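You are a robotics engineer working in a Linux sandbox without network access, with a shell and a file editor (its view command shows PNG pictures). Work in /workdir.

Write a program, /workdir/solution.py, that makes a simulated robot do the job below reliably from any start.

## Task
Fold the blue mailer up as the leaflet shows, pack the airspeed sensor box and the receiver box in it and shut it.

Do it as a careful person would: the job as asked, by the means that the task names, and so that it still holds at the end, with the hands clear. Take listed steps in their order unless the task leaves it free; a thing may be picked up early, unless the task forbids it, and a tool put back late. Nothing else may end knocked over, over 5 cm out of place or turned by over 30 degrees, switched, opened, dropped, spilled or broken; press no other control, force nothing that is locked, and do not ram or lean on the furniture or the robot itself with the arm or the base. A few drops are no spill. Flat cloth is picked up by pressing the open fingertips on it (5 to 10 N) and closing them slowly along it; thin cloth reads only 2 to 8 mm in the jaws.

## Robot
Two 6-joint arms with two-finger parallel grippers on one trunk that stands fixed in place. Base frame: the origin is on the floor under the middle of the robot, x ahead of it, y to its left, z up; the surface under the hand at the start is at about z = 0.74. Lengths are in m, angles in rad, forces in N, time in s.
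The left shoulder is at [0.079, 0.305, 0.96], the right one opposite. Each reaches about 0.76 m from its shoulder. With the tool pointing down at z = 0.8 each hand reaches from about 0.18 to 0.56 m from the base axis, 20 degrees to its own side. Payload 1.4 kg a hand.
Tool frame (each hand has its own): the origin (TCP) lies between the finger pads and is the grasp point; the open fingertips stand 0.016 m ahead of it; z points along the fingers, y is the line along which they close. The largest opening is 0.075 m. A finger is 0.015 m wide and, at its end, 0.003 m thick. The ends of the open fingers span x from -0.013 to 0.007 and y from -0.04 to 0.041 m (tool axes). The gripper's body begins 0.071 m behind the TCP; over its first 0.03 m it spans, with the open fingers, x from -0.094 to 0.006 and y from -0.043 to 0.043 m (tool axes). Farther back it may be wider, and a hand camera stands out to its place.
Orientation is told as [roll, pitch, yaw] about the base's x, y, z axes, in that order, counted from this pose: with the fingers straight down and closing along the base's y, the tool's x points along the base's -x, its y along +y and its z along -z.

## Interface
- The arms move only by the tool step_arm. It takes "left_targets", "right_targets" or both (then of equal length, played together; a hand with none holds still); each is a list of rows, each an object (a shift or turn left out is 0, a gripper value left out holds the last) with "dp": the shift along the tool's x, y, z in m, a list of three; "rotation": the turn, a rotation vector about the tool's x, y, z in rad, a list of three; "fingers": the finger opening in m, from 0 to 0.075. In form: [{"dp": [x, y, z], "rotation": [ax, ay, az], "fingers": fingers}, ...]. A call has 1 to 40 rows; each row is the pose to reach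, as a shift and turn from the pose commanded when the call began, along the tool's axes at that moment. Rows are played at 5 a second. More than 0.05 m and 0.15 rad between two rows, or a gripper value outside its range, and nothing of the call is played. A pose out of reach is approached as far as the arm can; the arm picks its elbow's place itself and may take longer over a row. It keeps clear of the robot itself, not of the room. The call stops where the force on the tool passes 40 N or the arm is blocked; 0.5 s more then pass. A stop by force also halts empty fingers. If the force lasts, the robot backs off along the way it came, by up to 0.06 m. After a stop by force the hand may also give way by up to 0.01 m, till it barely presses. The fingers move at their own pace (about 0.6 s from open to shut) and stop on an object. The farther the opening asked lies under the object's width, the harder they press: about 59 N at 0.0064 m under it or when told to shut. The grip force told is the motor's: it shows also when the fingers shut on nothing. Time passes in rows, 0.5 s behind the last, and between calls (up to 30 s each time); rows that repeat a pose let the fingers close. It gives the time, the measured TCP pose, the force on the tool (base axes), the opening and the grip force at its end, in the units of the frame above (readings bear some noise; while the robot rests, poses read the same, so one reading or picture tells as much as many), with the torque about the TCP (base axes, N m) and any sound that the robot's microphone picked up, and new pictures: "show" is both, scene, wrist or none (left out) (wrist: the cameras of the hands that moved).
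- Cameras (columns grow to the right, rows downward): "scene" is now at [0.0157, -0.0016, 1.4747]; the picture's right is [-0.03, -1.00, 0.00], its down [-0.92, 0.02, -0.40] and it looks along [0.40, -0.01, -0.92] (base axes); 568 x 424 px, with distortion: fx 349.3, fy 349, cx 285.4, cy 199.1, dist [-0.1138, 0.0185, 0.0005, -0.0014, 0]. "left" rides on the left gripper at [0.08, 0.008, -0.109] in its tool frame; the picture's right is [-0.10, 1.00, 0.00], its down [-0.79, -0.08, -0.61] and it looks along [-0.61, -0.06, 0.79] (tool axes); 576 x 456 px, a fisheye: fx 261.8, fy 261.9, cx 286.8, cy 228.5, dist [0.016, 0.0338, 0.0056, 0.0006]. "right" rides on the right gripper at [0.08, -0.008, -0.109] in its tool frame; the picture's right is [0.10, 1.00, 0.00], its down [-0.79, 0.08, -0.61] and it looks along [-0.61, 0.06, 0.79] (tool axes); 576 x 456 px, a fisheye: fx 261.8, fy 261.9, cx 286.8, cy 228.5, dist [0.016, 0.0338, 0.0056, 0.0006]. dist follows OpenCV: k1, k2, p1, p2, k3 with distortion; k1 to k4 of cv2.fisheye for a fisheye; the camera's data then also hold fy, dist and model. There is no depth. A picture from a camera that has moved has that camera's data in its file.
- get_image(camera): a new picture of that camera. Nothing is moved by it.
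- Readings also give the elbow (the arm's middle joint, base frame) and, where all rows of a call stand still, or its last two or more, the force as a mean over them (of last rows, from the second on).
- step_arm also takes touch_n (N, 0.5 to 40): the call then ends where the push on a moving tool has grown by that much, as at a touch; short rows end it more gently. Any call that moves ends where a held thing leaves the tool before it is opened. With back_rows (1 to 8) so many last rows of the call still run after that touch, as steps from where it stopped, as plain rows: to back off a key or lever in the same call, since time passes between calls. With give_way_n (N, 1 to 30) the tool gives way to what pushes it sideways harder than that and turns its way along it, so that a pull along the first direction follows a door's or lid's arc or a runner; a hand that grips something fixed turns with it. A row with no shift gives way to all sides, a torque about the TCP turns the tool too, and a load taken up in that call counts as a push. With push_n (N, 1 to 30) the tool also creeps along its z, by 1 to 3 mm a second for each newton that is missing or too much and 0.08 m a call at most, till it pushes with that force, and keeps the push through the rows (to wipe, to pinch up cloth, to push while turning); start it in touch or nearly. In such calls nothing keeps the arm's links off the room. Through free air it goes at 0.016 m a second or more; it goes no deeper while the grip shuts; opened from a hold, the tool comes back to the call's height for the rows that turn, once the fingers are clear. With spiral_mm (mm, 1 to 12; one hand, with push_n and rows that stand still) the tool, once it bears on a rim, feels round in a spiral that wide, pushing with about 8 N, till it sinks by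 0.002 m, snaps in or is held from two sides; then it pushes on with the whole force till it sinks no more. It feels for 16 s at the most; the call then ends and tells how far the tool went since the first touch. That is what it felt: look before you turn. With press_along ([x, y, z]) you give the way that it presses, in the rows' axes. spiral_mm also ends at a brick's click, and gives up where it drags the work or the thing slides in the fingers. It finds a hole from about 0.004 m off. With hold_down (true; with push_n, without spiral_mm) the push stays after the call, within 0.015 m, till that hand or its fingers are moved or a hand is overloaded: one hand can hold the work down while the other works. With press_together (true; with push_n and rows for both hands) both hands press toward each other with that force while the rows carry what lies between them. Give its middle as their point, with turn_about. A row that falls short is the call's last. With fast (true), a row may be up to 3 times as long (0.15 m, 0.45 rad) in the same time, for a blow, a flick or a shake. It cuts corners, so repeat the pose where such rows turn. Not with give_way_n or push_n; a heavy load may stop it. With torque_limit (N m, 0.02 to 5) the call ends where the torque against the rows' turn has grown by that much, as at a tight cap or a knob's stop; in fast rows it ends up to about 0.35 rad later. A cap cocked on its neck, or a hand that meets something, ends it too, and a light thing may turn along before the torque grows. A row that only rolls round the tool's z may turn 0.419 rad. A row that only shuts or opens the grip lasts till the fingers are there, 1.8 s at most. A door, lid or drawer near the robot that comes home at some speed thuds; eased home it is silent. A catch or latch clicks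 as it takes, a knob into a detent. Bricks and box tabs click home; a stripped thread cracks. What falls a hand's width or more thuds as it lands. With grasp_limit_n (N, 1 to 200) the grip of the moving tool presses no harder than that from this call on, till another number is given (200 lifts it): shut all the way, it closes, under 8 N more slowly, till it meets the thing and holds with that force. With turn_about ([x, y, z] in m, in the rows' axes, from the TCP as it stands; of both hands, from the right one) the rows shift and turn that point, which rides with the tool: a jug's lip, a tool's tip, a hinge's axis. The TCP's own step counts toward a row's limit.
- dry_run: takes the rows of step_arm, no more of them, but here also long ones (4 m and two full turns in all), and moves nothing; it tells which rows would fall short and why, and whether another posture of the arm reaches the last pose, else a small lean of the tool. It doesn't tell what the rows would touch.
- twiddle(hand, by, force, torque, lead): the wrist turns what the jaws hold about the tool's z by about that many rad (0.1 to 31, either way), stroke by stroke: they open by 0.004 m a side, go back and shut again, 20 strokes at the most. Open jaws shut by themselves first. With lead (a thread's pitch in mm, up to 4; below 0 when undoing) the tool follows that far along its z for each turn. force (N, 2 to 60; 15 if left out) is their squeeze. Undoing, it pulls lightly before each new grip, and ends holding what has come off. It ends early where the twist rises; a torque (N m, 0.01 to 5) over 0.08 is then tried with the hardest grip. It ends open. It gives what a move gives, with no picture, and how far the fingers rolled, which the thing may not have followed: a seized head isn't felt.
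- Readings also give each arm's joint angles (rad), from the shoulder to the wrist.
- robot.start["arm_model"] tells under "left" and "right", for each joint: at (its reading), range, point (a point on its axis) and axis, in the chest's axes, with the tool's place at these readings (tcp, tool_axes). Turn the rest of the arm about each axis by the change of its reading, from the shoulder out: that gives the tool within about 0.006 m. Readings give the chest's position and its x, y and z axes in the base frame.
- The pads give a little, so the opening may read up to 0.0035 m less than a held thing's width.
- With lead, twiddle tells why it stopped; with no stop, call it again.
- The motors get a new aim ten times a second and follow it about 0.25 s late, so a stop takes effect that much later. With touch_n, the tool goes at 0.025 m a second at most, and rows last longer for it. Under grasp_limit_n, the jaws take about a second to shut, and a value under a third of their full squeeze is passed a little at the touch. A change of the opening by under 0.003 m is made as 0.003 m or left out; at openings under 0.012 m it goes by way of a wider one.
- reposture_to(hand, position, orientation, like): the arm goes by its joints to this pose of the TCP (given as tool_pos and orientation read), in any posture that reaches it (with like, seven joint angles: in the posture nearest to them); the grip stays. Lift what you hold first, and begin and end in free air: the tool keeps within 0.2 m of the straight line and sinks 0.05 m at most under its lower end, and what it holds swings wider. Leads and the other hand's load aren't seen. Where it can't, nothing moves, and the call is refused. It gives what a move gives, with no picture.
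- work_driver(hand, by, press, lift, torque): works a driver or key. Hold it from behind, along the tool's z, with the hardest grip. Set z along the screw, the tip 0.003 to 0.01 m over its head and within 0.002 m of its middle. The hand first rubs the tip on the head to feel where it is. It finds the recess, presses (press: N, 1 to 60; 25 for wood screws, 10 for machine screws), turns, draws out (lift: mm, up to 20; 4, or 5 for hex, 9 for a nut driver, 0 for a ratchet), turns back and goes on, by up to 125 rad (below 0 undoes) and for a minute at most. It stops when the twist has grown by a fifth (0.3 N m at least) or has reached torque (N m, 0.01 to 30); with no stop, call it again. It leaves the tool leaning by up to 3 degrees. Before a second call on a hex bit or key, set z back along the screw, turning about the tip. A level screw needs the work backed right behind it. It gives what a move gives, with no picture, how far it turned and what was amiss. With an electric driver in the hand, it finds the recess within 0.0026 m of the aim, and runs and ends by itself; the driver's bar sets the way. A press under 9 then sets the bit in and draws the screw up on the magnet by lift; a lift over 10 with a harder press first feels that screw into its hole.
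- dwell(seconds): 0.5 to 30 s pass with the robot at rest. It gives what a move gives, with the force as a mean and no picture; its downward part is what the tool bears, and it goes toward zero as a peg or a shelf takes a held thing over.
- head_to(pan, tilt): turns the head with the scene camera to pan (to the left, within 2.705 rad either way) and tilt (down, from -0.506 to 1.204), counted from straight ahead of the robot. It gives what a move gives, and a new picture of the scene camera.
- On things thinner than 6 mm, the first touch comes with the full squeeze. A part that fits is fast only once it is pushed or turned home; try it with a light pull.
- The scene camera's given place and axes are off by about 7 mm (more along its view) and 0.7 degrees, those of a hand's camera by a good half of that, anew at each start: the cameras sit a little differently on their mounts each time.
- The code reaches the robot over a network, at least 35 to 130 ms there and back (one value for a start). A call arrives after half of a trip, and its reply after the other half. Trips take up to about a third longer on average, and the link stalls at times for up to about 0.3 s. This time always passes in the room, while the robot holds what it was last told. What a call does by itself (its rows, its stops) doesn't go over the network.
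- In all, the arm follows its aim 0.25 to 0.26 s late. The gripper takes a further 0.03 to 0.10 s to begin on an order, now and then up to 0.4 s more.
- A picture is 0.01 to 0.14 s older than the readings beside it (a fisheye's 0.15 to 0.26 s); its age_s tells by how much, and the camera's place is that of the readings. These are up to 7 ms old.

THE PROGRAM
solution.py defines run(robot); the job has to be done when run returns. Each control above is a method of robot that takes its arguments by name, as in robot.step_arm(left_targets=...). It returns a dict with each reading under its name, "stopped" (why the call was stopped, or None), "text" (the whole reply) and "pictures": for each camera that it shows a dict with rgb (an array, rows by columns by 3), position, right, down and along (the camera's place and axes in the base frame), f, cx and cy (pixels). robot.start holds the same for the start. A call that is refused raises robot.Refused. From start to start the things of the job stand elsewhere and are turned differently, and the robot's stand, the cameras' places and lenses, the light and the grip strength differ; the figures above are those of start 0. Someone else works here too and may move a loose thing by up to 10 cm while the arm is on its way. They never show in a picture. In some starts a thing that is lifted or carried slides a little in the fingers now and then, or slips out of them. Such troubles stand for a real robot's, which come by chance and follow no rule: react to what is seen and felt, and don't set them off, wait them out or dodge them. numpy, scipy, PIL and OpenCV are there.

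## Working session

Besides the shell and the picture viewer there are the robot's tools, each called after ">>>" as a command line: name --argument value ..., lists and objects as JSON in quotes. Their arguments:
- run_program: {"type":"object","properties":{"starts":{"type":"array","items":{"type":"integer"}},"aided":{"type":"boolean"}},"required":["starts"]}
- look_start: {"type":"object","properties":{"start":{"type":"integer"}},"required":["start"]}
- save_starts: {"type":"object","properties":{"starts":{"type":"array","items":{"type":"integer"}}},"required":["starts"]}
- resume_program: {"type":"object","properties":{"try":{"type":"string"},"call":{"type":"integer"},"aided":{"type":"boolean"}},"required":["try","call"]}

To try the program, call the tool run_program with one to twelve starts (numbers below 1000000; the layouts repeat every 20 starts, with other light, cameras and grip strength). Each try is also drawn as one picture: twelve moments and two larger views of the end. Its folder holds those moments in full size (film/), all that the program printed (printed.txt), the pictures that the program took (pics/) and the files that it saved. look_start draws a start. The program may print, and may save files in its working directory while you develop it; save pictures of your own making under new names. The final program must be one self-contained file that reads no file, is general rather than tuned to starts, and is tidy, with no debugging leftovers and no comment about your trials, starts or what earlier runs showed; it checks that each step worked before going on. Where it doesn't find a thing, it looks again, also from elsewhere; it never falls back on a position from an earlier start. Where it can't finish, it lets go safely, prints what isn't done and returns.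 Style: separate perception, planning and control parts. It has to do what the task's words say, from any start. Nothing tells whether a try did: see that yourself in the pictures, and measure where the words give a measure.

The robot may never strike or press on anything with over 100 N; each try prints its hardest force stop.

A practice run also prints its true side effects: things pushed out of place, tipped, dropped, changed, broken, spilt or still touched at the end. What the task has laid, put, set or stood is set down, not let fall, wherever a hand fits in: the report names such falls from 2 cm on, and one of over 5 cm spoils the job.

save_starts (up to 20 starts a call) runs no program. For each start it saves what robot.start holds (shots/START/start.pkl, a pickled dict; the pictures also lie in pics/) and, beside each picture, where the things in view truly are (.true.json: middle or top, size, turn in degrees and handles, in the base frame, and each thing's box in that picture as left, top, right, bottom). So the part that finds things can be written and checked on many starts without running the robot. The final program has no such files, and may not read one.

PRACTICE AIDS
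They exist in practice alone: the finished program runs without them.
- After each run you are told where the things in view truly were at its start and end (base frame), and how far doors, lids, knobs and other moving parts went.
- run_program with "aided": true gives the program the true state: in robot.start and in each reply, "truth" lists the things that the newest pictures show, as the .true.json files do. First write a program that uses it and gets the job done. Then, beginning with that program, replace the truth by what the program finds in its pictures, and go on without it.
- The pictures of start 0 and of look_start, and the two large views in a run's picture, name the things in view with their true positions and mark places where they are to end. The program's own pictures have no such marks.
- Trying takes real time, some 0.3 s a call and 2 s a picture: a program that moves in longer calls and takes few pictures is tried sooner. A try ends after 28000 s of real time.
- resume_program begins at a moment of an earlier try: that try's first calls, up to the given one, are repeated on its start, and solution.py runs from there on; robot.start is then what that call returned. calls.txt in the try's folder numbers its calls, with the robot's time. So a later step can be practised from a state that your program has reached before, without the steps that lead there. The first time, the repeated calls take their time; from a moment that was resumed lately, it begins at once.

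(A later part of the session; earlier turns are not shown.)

>>> run_program --starts '[0,2,7,11,12,14]' --aided true

```text
start 0: the program ran to its end; ended at 28 s after 10 calls; force stops 0; side effects: none; picture: runs/077_start0/film.png
truly, at the start (base frame, m): blue mailer middle [0.315, -0.169, 0.741], turned -75.0 degrees; airspeed sensor box middle [0.493, 0.107, 0.749], turned -1.0 degrees; blue mailer inside top [0.319, -0.168, 0.743], turned -75.0 degrees; receiver box middle [0.515, -0.366, 0.749], turned -86.0 degrees; spruce stringer middle [0.367, 0.372, 0.758], turned 0.0 degrees; carbon tube middle [0.367, 0.412, 0.759], turned 0.0 degrees; leading edge strip middle [0.367, 0.325, 0.765], turned 0.0 degrees; strip holder middle [0.367, 0.33, 0.75], turned -90.0 degrees; trailing edge strip middle [0.367, 0.262, 0.76], turned 0.0 degrees; battery pack middle [0.357, -0.515, 0.75], turned -86.0 degrees; clamp bar middle [0.337, -0.665, 0.746], turned -90.0 degrees; blue mailer right front ear middle [0.262, -0.303, 0.741], turned to -0.0 degrees (shut 90.0, open 0.0); blue mailer right inner wall middle [0.367, -0.356, 0.741], turned to 0.0 degrees (shut 90.0, open 0.0); blue mailer right wall top middle [0.358, -0.323, 0.741], turned to 0.0 degrees (shut 90.0, open 0.0); autopilot middle [0.462, -0.515, 0.748], turned -180.0 degrees; blue mailer right outer wall middle [0.348, -0.29, 0.741], turned to -0.0 degrees (shut 90.0, open 0.0)
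truly, at the end (base frame, m): blue mailer middle [0.315, -0.169, 0.741], turned -75.0 degrees; airspeed sensor box middle [0.493, 0.107, 0.749], turned -1.0 degrees; blue mailer inside top [0.319, -0.168, 0.743], turned -75.0 degrees; receiver box middle [0.515, -0.366, 0.749], turned -86.0 degrees; trailing edge strip middle [0.367, 0.262, 0.76], turned 0.0 degrees; blue mailer right front ear middle [0.262, -0.303, 0.741], turned to -0.0 degrees (shut 90.0, open 0.0); blue mailer front wall middle [0.231, -0.192, 0.741], turned to 0.0 degrees (shut 90.0, open 0.0); blue mailer right outer wall middle [0.348, -0.29, 0.741], turned to -0.0 degrees (shut 90.0, open 0.0); leading edge strip middle [0.367, 0.325, 0.765], turned 0.0 degrees; blue mailer right wall top middle [0.358, -0.323, 0.741], turned to 0.0 degrees (shut 90.0, open 0.0); strip holder middle [0.367, 0.33, 0.75], turned -90.0 degrees; blue mailer right back ear middle [0.429, -0.257, 0.741], turned to 0.0 degrees (shut 90.0, open 0.0); blue mailer back wall middle [0.401, -0.146, 0.741], turned to -0.0 degrees (shut 90.0, open 0.0); blue mailer right inner wall middle [0.367, -0.356, 0.741], turned to 0.0 degrees (shut 90.0, open 0.0); spruce stringer middle [0.367, 0.372, 0.758], turned 0.0 degrees; blue mailer left front ear middle [0.202, -0.081, 0.741], turned to -0.0 degrees (shut 90.0, open 0.0)
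truly, parts that move: blue mailer right front ear turns from 90 (shut) to 0 (open) degrees: -0 at the start, -0 to -0 on the way, -0 at the end; blue mailer right inner wall turns from 90 (shut) to 0 (open) degrees: 0 at the start, 0 to 0 on the way, 0 at the end; blue mailer right wall top turns from 90 (shut) to 0 (open) degrees: 0 at the start, 0 to 0 on the way, 0 at the end; blue mailer right outer wall turns from 90 (shut) to 0 (open) degrees: -0 at the start, -0 to -0 on the way, -0 at the end; blue mailer back wall turns from 90 (shut) to 0 (open) degrees: -0 at the start, -0 to -0 on the way, -0 at the end; blue mailer front wall turns from 90 (shut) to 0 (open) degrees: 0 at the start, 0 to 0 on the way, 0 at the end; blue mailer right back ear turns from 90 (shut) to 0 (open) degrees: 0 at the start, 0 to 0 on the way, 0 at the end; blue mailer left outer wall turns from 90 (shut) to 0 (open) degrees: -0 at the start, -0 to -0 on the way, -0 at the end
5881.151222229004 5910.998643398285 28.0

start 2: the program ran to its end; ended at 27 s after 10 calls; force stops 0; side effects: none; picture: runs/077_start2/film.png
truly, at the start (base frame, m): blue mailer middle [0.246, 0.1, 0.741], turned -67.0 degrees; airspeed sensor box middle [0.509, 0.387, 0.749], turned 153.0 degrees; blue mailer inside top [0.249, 0.102, 0.743], turned -67.0 degrees; receiver box middle [0.483, -0.153, 0.749], turned 66.0 degrees; clamp bar middle [0.287, -0.465, 0.746], turned -90.0 degrees; satellite antenna middle [0.502, -0.315, 0.773], turned -90.0 degrees; autopilot middle [0.412, -0.315, 0.748], turned -180.0 degrees; battery pack middle [0.307, -0.315, 0.75], turned -86.0 degrees; antenna holder middle [0.502, -0.315, 0.75], turned -90.0 degrees; blue mailer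 left back ear middle [0.28, 0.24, 0.741], turned to 0.0 degrees (shut 90.0, open 0.0); blue mailer left lid wing middle [0.365, 0.265, 0.741], turned to 0.0 degrees (shut 90.0, open 0.0); peg strip middle [0.287, -0.615, 0.749], turned -90.0 degrees; blue mailer back wall middle [0.327, 0.134, 0.741], turned to -0.0 degrees (shut 90.0, open 0.0); blue mailer lid middle [0.406, 0.168, 0.741], turned to -0.0 degrees (shut 90.0, open 0.0); blue mailer left outer wall middle [0.197, 0.215, 0.741], turned to -0.0 degrees (shut 90.0, open 0.0); blue mailer left wall top middle [0.183, 0.247, 0.741], turned to 0.0 degrees (shut 90.0, open 0.0)
truly, at the end (base frame, m): blue mailer middle [0.246, 0.1, 0.741], turned -67.0 degrees; airspeed sensor box middle [0.509, 0.387, 0.749], turned 153.0 degrees; blue mailer inside top [0.249, 0.102, 0.743], turned -67.0 degrees; receiver box middle [0.483, -0.153, 0.749], turned 66.0 degrees; blue mailer left back ear middle [0.28, 0.24, 0.741], turned to 0.0 degrees (shut 90.0, open 0.0); battery pack middle [0.307, -0.315, 0.75], turned -86.0 degrees; blue mailer left lid wing middle [0.365, 0.265, 0.741], turned to 0.0 degrees (shut 90.0, open 0.0); blue mailer left outer wall middle [0.197, 0.215, 0.741], turned to -0.0 degrees (shut 90.0, open 0.0); blue mailer back wall middle [0.327, 0.134, 0.741], turned to -0.0 degrees (shut 90.0, open 0.0); blue mailer left wall top middle [0.183, 0.247, 0.741], turned to 0.0 degrees (shut 90.0, open 0.0); blue mailer lid middle [0.406, 0.168, 0.741], turned to -0.0 degrees (shut 90.0, open 0.0); autopilot middle [0.412, -0.315, 0.748], turned -180.0 degrees; blue mailer left inner wall middle [0.17, 0.279, 0.741], turned to 0.0 degrees (shut 90.0, open 0.0); blue mailer right inner wall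 middle [0.321, -0.079, 0.741], turned to 0.0 degrees (shut 90.0, open 0.0); satellite antenna middle [0.502, -0.315, 0.773], turned -90.0 degrees; blue mailer left front ear middle [0.121, 0.172, 0.741], turned to -0.0 degrees (shut 90.0, open 0.0)
truly, parts that move: blue mailer left back ear turns from 90 (shut) to 0 (open) degrees: 0 at the start, 0 to 0 on the way, 0 at the end; blue mailer left lid wing turns from 90 (shut) to 0 (open) degrees: 0 at the start, 0 to 0 on the way, 0 at the end; blue mailer back wall turns from 90 (shut) to 0 (open) degrees: -0 at the start, -0 to -0 on the way, -0 at the end; blue mailer lid turns from 90 (shut) to 0 (open) degrees: -0 at the start, -0 to -0 on the way, -0 at the end; blue mailer left outer wall turns from 90 (shut) to 0 (open) degrees: -0 at the start, -0 to -0 on the way, -0 at the end; blue mailer left wall top turns from 90 (shut) to 0 (open) degrees: 0 at the start, 0 to 0 on the way, 0 at the end; blue mailer right inner wall turns from 90 (shut) to 0 (open) degrees: 0 at the start, 0 to 0 on the way, 0 at the end; blue mailer right wall top turns from 90 (shut) to 0 (open) degrees: 0 at the start, 0 to 0 on the way, 0 at the end
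5902.332471609116 5931.422040939331 26.9

start 7: the program ran to its end; ended at 27 s after 10 calls; force stops 0; side effects: none; picture: runs/077_start7/film.png
truly, at the start (base frame, m): blue mailer middle [0.422, 0.048, 0.741], turned -83.0 degrees; airspeed sensor box middle [0.621, 0.273, 0.749], turned 85.0 degrees; blue mailer inside top [0.426, 0.048, 0.743], turned -83.0 degrees; receiver box middle [0.667, -0.115, 0.749], turned 167.0 degrees; blue mailer right front ear middle [0.349, -0.077, 0.741], turned to -0.0 degrees (shut 90.0, open 0.0); blue mailer right wall top middle [0.441, -0.111, 0.741], turned to 0.0 degrees (shut 90.0, open 0.0); blue mailer right outer wall middle [0.436, -0.076, 0.741], turned to -0.0 degrees (shut 90.0, open 0.0); blue mailer right inner wall middle [0.445, -0.145, 0.741], turned to 0.0 degrees (shut 90.0, open 0.0); blue mailer front wall middle [0.335, 0.037, 0.741], turned to 0.0 degrees (shut 90.0, open 0.0); leading edge strip middle [0.467, 0.475, 0.765], turned 0.0 degrees; spruce stringer middle [0.467, 0.522, 0.758], turned 0.0 degrees; trailing edge strip middle [0.467, 0.412, 0.76], turned 0.0 degrees; strip holder middle [0.467, 0.48, 0.75], turned -90.0 degrees; carbon tube middle [0.467, 0.562, 0.759], turned 0.0 degrees; blue mailer right back ear middle [0.521, -0.056, 0.741], turned to 0.0 degrees (shut 90.0, open 0.0); blue mailer back wall middle [0.509, 0.058, 0.741], turned to -0.0 degrees (shut 90.0, open 0.0)
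truly, at the end (base frame, m): blue mailer middle [0.422, 0.048, 0.741], turned -83.0 degrees; airspeed sensor box middle [0.621, 0.273, 0.749], turned 85.0 degrees; blue mailer inside top [0.426, 0.048, 0.743], turned -83.0 degrees; receiver box middle [0.667, -0.115, 0.749], turned 167.0 degrees; blue mailer left front ear middle [0.322, 0.152, 0.741], turned to -0.0 degrees (shut 90.0, open 0.0); blue mailer left inner wall middle [0.399, 0.241, 0.741], turned to 0.0 degrees (shut 90.0, open 0.0); blue mailer left wall top middle [0.403, 0.207, 0.741], turned to 0.0 degrees (shut 90.0, open 0.0); blue mailer left outer wall middle [0.407, 0.172, 0.741], turned to -0.0 degrees (shut 90.0, open 0.0); blue mailer right front ear middle [0.349, -0.077, 0.741], turned to -0.0 degrees (shut 90.0, open 0.0); blue mailer right inner wall middle [0.445, -0.145, 0.741], turned to 0.0 degrees (shut 90.0, open 0.0); blue mailer right wall top middle [0.441, -0.111, 0.741], turned to 0.0 degrees (shut 90.0, open 0.0); blue mailer front wall middle [0.335, 0.037, 0.741], turned to 0.0 degrees (shut 90.0, open 0.0); blue mailer left back ear middle [0.494, 0.172, 0.741], turned to 0.0 degrees (shut 90.0, open 0.0); battery pack middle [0.457, -0.365, 0.75], turned -86.0 degrees; blue mailer right outer wall middle [0.436, -0.076, 0.741], turned to -0.0 degrees (shut 90.0, open 0.0); trailing edge strip middle [0.467, 0.412, 0.76], turned 0.0 degrees
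truly, parts that move: blue mailer right front ear turns from 90 (shut) to 0 (open) degrees: -0 at the start, -0 to -0 on the way, -0 at the end; blue mailer right wall top turns from 90 (shut) to 0 (open) degrees: 0 at the start, 0 to 0 on the way, 0 at the end; blue mailer right outer wall turns from 90 (shut) to 0 (open) degrees: -0 at the start, -0 to -0 on the way, -0 at the end; blue mailer right inner wall turns from 90 (shut) to 0 (open) degrees: 0 at the start, 0 to 0 on the way, 0 at the end; blue mailer front wall turns from 90 (shut) to 0 (open) degrees: 0 at the start, 0 to 0 on the way, 0 at the end; blue mailer right back ear turns from 90 (shut) to 0 (open) degrees: 0 at the start, 0 to 0 on the way, 0 at the end; blue mailer back wall turns from 90 (shut) to 0 (open) degrees: -0 at the start, -0 to -0 on the way, -0 at the end; blue mailer left front ear turns from 90 (shut) to 0 (open) degrees: -0 at the start, -0 to -0 on the way, -0 at the end
5902.999932527542 5931.139835834503 27.4

start 11: the program ran to its end; ended at 26 s after 10 calls; force stops 0; side effects: none; picture: runs/077_start11/film.png
truly, at the start (base frame, m): blue mailer middle [0.281, -0.11, 0.741], turned -106.0 degrees; airspeed sensor box middle [0.466, 0.136, 0.749], turned -101.0 degrees; blue mailer inside top [0.285, -0.112, 0.743], turned -106.0 degrees; receiver box middle [0.516, -0.346, 0.749], turned -24.0 degrees; carbon tube middle [0.317, 0.412, 0.759], turned 0.0 degrees; spruce stringer middle [0.317, 0.372, 0.758], turned 0.0 degrees; leading edge strip middle [0.317, 0.325, 0.765], turned 0.0 degrees; blue mailer right lid wing middle [0.42, -0.26, 0.741], turned to 0.0 degrees (shut 90.0, open 0.0); blue mailer right back ear middle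 [0.333, -0.245, 0.741], turned to 0.0 degrees (shut 90.0, open 0.0); strip holder middle [0.317, 0.33, 0.75], turned -90.0 degrees; blue mailer right wall top middle [0.237, -0.264, 0.741], turned to 0.0 degrees (shut 90.0, open 0.0); blue mailer right inner wall middle [0.227, -0.297, 0.741], turned to 0.0 degrees (shut 90.0, open 0.0); trailing edge strip middle [0.317, 0.262, 0.76], turned 0.0 degrees; blue mailer right outer wall middle [0.247, -0.23, 0.741], turned to -0.0 degrees (shut 90.0, open 0.0); blue mailer lid middle [0.449, -0.159, 0.741], turned to -0.0 degrees (shut 90.0, open 0.0); blue mailer back wall middle [0.366, -0.135, 0.741], turned to -0.0 degrees (shut 90.0, open 0.0)
truly, at the end (base frame, m): blue mailer middle [0.281, -0.11, 0.741], turned -106.0 degrees; airspeed sensor box middle [0.466, 0.136, 0.749], turned -101.0 degrees; blue mailer inside top [0.285, -0.112, 0.743], turned -106.0 degrees; receiver box middle [0.516, -0.346, 0.749], turned -24.0 degrees; trailing edge strip middle [0.317, 0.262, 0.76], turned 0.0 degrees; leading edge strip middle [0.317, 0.325, 0.765], turned 0.0 degrees; blue mailer right back ear middle [0.333, -0.245, 0.741], turned to 0.0 degrees (shut 90.0, open 0.0); blue mailer right outer wall middle [0.247, -0.23, 0.741], turned to -0.0 degrees (shut 90.0, open 0.0); blue mailer right wall top middle [0.237, -0.264, 0.741], turned to 0.0 degrees (shut 90.0, open 0.0); strip holder middle [0.317, 0.33, 0.75], turned -90.0 degrees; blue mailer right inner wall middle [0.227, -0.297, 0.741], turned to 0.0 degrees (shut 90.0, open 0.0); spruce stringer middle [0.317, 0.372, 0.758], turned 0.0 degrees; blue mailer back wall middle [0.366, -0.135, 0.741], turned to -0.0 degrees (shut 90.0, open 0.0); blue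 mailer right lid wing middle [0.42, -0.26, 0.741], turned to 0.0 degrees (shut 90.0, open 0.0); blue mailer right front ear middle [0.166, -0.197, 0.741], turned to -0.0 degrees (shut 90.0, open 0.0); carbon tube middle [0.317, 0.412, 0.759], turned 0.0 degrees
truly, parts that move: blue mailer right lid wing turns from 90 (shut) to 0 (open) degrees: 0 at the start, 0 to 0 on the way, 0 at the end; blue mailer right back ear turns from 90 (shut) to 0 (open) degrees: 0 at the start, 0 to 0 on the way, 0 at the end; blue mailer right wall top turns from 90 (shut) to 0 (open) degrees: 0 at the start, 0 to 0 on the way, 0 at the end; blue mailer right inner wall turns from 90 (shut) to 0 (open) degrees: 0 at the start, 0 to 0 on the way, 0 at the end; blue mailer right outer wall turns from 90 (shut) to 0 (open) degrees: -0 at the start, -0 to -0 on the way, -0 at the end; blue mailer lid turns from 90 (shut) to 0 (open) degrees: -0 at the start, -0 to -0 on the way, -0 at the end; blue mailer back wall turns from 90 (shut) to 0 (open) degrees: -0 at the start, -0 to -0 on the way, -0 at the end; blue mailer left inner wall turns from 90 (shut) to 0 (open) degrees: 0 at the start, 0 to 0 on the way, 0 at the end
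5882.682955503464 5912.99392580986 26.2

start 12: the program ran to its end; ended at 27 s after 10 calls; force stops 0; side effects: none; picture: runs/077_start12/film.png
truly, at the start (base frame, m): blue mailer middle [0.314, -0.046, 0.741], turned -128.0 degrees; airspeed sensor box middle [0.536, 0.044, 0.749], turned 97.0 degrees; blue mailer inside top [0.317, -0.048, 0.743], turned -128.0 degrees; receiver box middle [0.479, -0.325, 0.749], turned -4.0 degrees; leading edge strip middle [0.367, 0.375, 0.765], turned 0.0 degrees; spruce stringer middle [0.367, 0.422, 0.758], turned 0.0 degrees; carbon tube middle [0.367, 0.462, 0.759], turned 0.0 degrees; strip holder middle [0.367, 0.38, 0.75], turned -90.0 degrees; trailing edge strip middle [0.367, 0.312, 0.76], turned 0.0 degrees; blue mailer right back ear middle [0.313, -0.19, 0.741], turned to 0.0 degrees (shut 90.0, open 0.0); blue mailer right lid wing middle [0.389, -0.236, 0.741], turned to 0.0 degrees (shut 90.0, open 0.0); blue mailer right wall top middle [0.217, -0.172, 0.741], turned to 0.0 degrees (shut 90.0, open 0.0); blue mailer right outer wall middle [0.238, -0.145, 0.741], turned to -0.0 degrees (shut 90.0, open 0.0); blue mailer right inner wall middle [0.196, -0.199, 0.741], turned to 0.0 degrees (shut 90.0, open 0.0); blue mailer back wall middle [0.384, -0.099, 0.741], turned to -0.0 degrees (shut 90.0, open 0.0); blue mailer lid middle [0.452, -0.152, 0.741], turned to -0.0 degrees (shut 90.0, open 0.0)
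truly, at the end (base frame, m): blue mailer middle [0.314, -0.046, 0.741], turned -128.0 degrees; airspeed sensor box middle [0.536, 0.044, 0.749], turned 97.0 degrees; blue mailer inside top [0.317, -0.048, 0.743], turned -128.0 degrees; receiver box middle [0.479, -0.325, 0.749], turned -4.0 degrees; trailing edge strip middle [0.367, 0.312, 0.76], turned 0.0 degrees; blue mailer right back ear middle [0.313, -0.19, 0.741], turned to 0.0 degrees (shut 90.0, open 0.0); blue mailer right lid wing middle [0.389, -0.236, 0.741], turned to 0.0 degrees (shut 90.0, open 0.0); blue mailer right wall top middle [0.217, -0.172, 0.741], turned to 0.0 degrees (shut 90.0, open 0.0); leading edge strip middle [0.367, 0.375, 0.765], turned 0.0 degrees; blue mailer right inner wall middle [0.196, -0.199, 0.741], turned to 0.0 degrees (shut 90.0, open 0.0); blue mailer right outer wall middle [0.238, -0.145, 0.741], turned to -0.0 degrees (shut 90.0, open 0.0); blue mailer left front ear middle [0.316, 0.098, 0.741], turned to -0.0 degrees (shut 90.0, open 0.0); strip holder middle [0.367, 0.38, 0.75], turned -90.0 degrees; blue mailer back wall middle [0.384, -0.099, 0.741], turned to -0.0 degrees (shut 90.0, open 0.0); spruce stringer middle [0.367, 0.422, 0.758], turned 0.0 degrees; blue mailer left inner wall middle [0.433, 0.108, 0.741], turned to 0.0 degrees (shut 90.0, open 0.0)
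truly, parts that move: blue mailer right back ear turns from 90 (shut) to 0 (open) degrees: 0 at the start, 0 to 0 on the way, 0 at the end; blue mailer right lid wing turns from 90 (shut) to 0 (open) degrees: 0 at the start, 0 to 0 on the way, 0 at the end; blue mailer right wall top turns from 90 (shut) to 0 (open) degrees: 0 at the start, 0 to 0 on the way, 0 at the end; blue mailer right outer wall turns from 90 (shut) to 0 (open) degrees: -0 at the start, -0 to -0 on the way, -0 at the end; blue mailer right inner wall turns from 90 (shut) to 0 (open) degrees: 0 at the start, 0 to 0 on the way, 0 at the end; blue mailer back wall turns from 90 (shut) to 0 (open) degrees: -0 at the start, -0 to -0 on the way, -0 at the end; blue mailer lid turns from 90 (shut) to 0 (open) degrees: -0 at the start, -0 to -0 on the way, -0 at the end; blue mailer left front ear turns from 90 (shut) to 0 (open) degrees: -0 at the start, -0 to -0 on the way, -0 at the end
5882.561993360519 5915.081376552582 26.6

start 14: the program ran to its end; ended at 28 s after 10 calls; force stops 0; side effects: none; picture: runs/077_start14/film.png
truly, at the start (base frame, m): blue mailer middle [0.28, 0.036, 0.741], turned -59.0 degrees; airspeed sensor box middle [0.553, 0.279, 0.749], turned -20.0 degrees; blue mailer inside top [0.284, 0.038, 0.743], turned -59.0 degrees; receiver box middle [0.566, -0.058, 0.749], turned -102.0 degrees; carbon tube middle [0.367, 0.562, 0.759], turned 0.0 degrees; spruce stringer middle [0.367, 0.522, 0.758], turned 0.0 degrees; leading edge strip middle [0.367, 0.475, 0.765], turned 0.0 degrees; strip holder middle [0.367, 0.48, 0.75], turned -90.0 degrees; trailing edge strip middle [0.367, 0.412, 0.76], turned 0.0 degrees; blue mailer right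 front ear middle [0.265, -0.107, 0.741], turned to -0.0 degrees (shut 90.0, open 0.0); blue mailer right outer wall middle [0.344, -0.071, 0.741], turned to -0.0 degrees (shut 90.0, open 0.0); blue mailer front wall middle [0.205, -0.009, 0.741], turned to 0.0 degrees (shut 90.0, open 0.0); blue mailer right wall top middle [0.362, -0.101, 0.741], turned to 0.0 degrees (shut 90.0, open 0.0); blue mailer right inner wall middle [0.38, -0.13, 0.741], turned to 0.0 degrees (shut 90.0, open 0.0); blue mailer right back ear middle [0.414, -0.018, 0.741], turned to 0.0 degrees (shut 90.0, open 0.0); blue mailer back wall middle [0.356, 0.082, 0.741], turned to -0.0 degrees (shut 90.0, open 0.0)
truly, at the end (base frame, m): blue mailer middle [0.28, 0.036, 0.741], turned -59.0 degrees; airspeed sensor box middle [0.553, 0.279, 0.749], turned -20.0 degrees; blue mailer inside top [0.284, 0.038, 0.743], turned -59.0 degrees; receiver box middle [0.566, -0.058, 0.749], turned -102.0 degrees; blue mailer left back ear middle [0.296, 0.18, 0.741], turned to 0.0 degrees (shut 90.0, open 0.0); blue mailer left lid wing middle [0.376, 0.217, 0.741], turned to 0.0 degrees (shut 90.0, open 0.0); blue mailer left wall top middle [0.198, 0.174, 0.741], turned to 0.0 degrees (shut 90.0, open 0.0); blue mailer left outer wall middle [0.216, 0.144, 0.741], turned to -0.0 degrees (shut 90.0, open 0.0); blue mailer left inner wall middle [0.18, 0.203, 0.741], turned to 0.0 degrees (shut 90.0, open 0.0); blue mailer right front ear middle [0.265, -0.107, 0.741], turned to -0.0 degrees (shut 90.0, open 0.0); battery pack middle [0.357, -0.365, 0.75], turned -86.0 degrees; blue mailer right inner wall middle [0.38, -0.13, 0.741], turned to 0.0 degrees (shut 90.0, open 0.0); blue mailer right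 wall top middle [0.362, -0.101, 0.741], turned to 0.0 degrees (shut 90.0, open 0.0); blue mailer back wall middle [0.356, 0.082, 0.741], turned to -0.0 degrees (shut 90.0, open 0.0); blue mailer lid middle [0.43, 0.126, 0.741], turned to -0.0 degrees (shut 90.0, open 0.0); trailing edge strip middle [0.367, 0.412, 0.76], turned 0.0 degrees
truly, parts that move: blue mailer right front ear turns from 90 (shut) to 0 (open) degrees: -0 at the start, -0 to -0 on the way, -0 at the end; blue mailer right outer wall turns from 90 (shut) to 0 (open) degrees: -0 at the start, -0 to -0 on the way, -0 at the end; blue mailer front wall turns from 90 (shut) to 0 (open) degrees: 0 at the start, 0 to 0 on the way, 0 at the end; blue mailer right wall top turns from 90 (shut) to 0 (open) degrees: 0 at the start, 0 to 0 on the way, 0 at the end; blue mailer right inner wall turns from 90 (shut) to 0 (open) degrees: 0 at the start, 0 to 0 on the way, 0 at the end; blue mailer right back ear turns from 90 (shut) to 0 (open) degrees: 0 at the start, 0 to 0 on the way, 0 at the end; blue mailer back wall turns from 90 (shut) to 0 (open) degrees: -0 at the start, -0 to -0 on the way, -0 at the end; blue mailer left back ear turns from 90 (shut) to 0 (open) degrees: 0 at the start, 0 to 0 on the way, 0 at the end
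5882.235938549042 5915.034754991531 28.1
```

```bash
ls /workdir/runs | tail -6
```

```text
077_start0
077_start11
077_start12
077_start14
077_start2
077_start7
```

```bash
cd /workdir; python - <<'E'
import pickle,cv2,numpy as np,glob
st,L=pickle.load(open('runs/077_start12/log.pkl','rb'))
ims=[cv2.resize(r['pictures']['left']['rgb'][...,::-1],None,fx=0.55,fy=0.55,interpolation=cv2.INTER_AREA) for r,_ in L]
top=np.vstack([np.hstack(ims[:5]),np.hstack(ims[5:])])
a=L[4][0]['pictures']['right']['rgb'][0:200,100:364,::-1]; b=L[3][0]['pictures']['left']['rgb'][0:200,200:464,::-1]
z=cv2.resize(np.hstack([a,b]),None,fx=3,fy=3,interpolation=cv2.INTER_CUBIC); z=cv2.resize(z,(top.shape[1],z.shape[0]))
cv2.imwrite('tmp/a.png',np.vstack([top,z]))
np.set_printoptions(precision=2,suppress=True,linewidth=200)
for s in (12,7):
  st,L=pickle.load(open(f'runs/077_start{s}/log.pkl','rb'))
  for h in ('left',):
    prev=None
    for r,d in L:
        p,q=d[h]
        if prev is not None: print(s,h,q-p,np.sign(p-prev).astype(int),(p-prev).round(0))
        prev=p
E
```

```text
12 left [ 0.11 -0.29  0.11  0.18  0.41  0.17] [-1  1 -1 -1 -1 -1] [ -5.   8.  -4.  -9.  -8. -50.]
12 left [-0.03 -0.23  0.26 -0.01  0.31  0.15] [ 1  1 -1  1 -1 -1] [  2.  18. -15.  11. -12. -44.]
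12 left [-0.03  0.31  0.05 -0.21  0.05 -0.07] [ 1 -1  1 -1  1  1] [ 13. -24.  49. -49.   7.  11.]
12 left [ 0.17 -0.31  0.14 -0.21  0.27 -0.18] [-1  1 -1  1 -1  1] [-17.  29. -33.  28. -14.  59.]
12 left [ 0.16 -0.05 -0.01 -0.15  0.25  0.18] [-1  1 -1 -1 -1  1] [-12.  12.  -9.  -1. -25.   2.]
12 left [-0.25  0.32 -0.28  0.5   0.03 -0.44] [ 1 -1  1 -1  1  1] [  2. -19.  46. -59.  11.  40.]
12 left [-0.05 -0.29  0.46 -0.51 -0.11 -0.03] [ 1 -1 -1  1  1 -1] [ 29.  -5. -27.  46.  59. -10.]
12 left [-0.14 -0.68  0.54 -0.13  0.13  0.21] [-1  1 -1  1 -1 -1] [-29.  17. -33.  38. -29. -26.]
12 left [-0.03  0.48  0.06 -0.34  0.32  0.15] [-1 -1  1 -1 -1 -1] [ -5. -47.  49. -19. -11. -16.]
7 left [ 0.2  -0.06  0.    0.28  0.24  0.21] [-1  1 -1 -1 -1 -1] [ -5.   8.  -4.  -9.  -8. -50.]
7 left [-0.16 -0.05  0.16 -0.31  0.08  0.13] [ 1  1 -1  1 -1 -1] [  2.  18. -15.  11. -12. -44.]
7 left [-0.14  0.26 -0.28  0.33 -0.03 -0.12] [ 1 -1  1 -1  1  1] [ 13. -24.  49. -49.   7.  11.]
7 left [ 0.19 -0.56  0.71 -0.64  0.35  0.04] [-1  1 -1  1 -1  1] [-17.  29. -33.  28. -14.  59.]
7 left [ 0.07 -0.47  0.54 -0.47  0.19  0.13] [-1  1 -1 -1 -1  1] [-12.  12.  -9.  -1. -25.   2.]
7 left [-0.19  0.78  0.16 -0.55 -0.27 -0.27] [ 1 -1  1 -1  1  1] [  2. -19.  46. -58.  11.  40.]
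7 left [-0.05 -0.35  0.39 -0.35 -0.09  0.03] [ 1 -1 -1  1  1 -1] [ 29.  -5. -27.  46.  59. -10.]
7 left [-0.09 -0.38  0.17  0.03  0.29 -0.1 ] [-1  1 -1  1 -1 -1] [-29.  17. -33.  37. -29. -26.]
7 left [ 0.37  0.45 -0.36 -0.26  0.28  0.39] [-1 -1  1 -1 -1 -1] [ -5. -47.  49. -19. -11. -16.]
```

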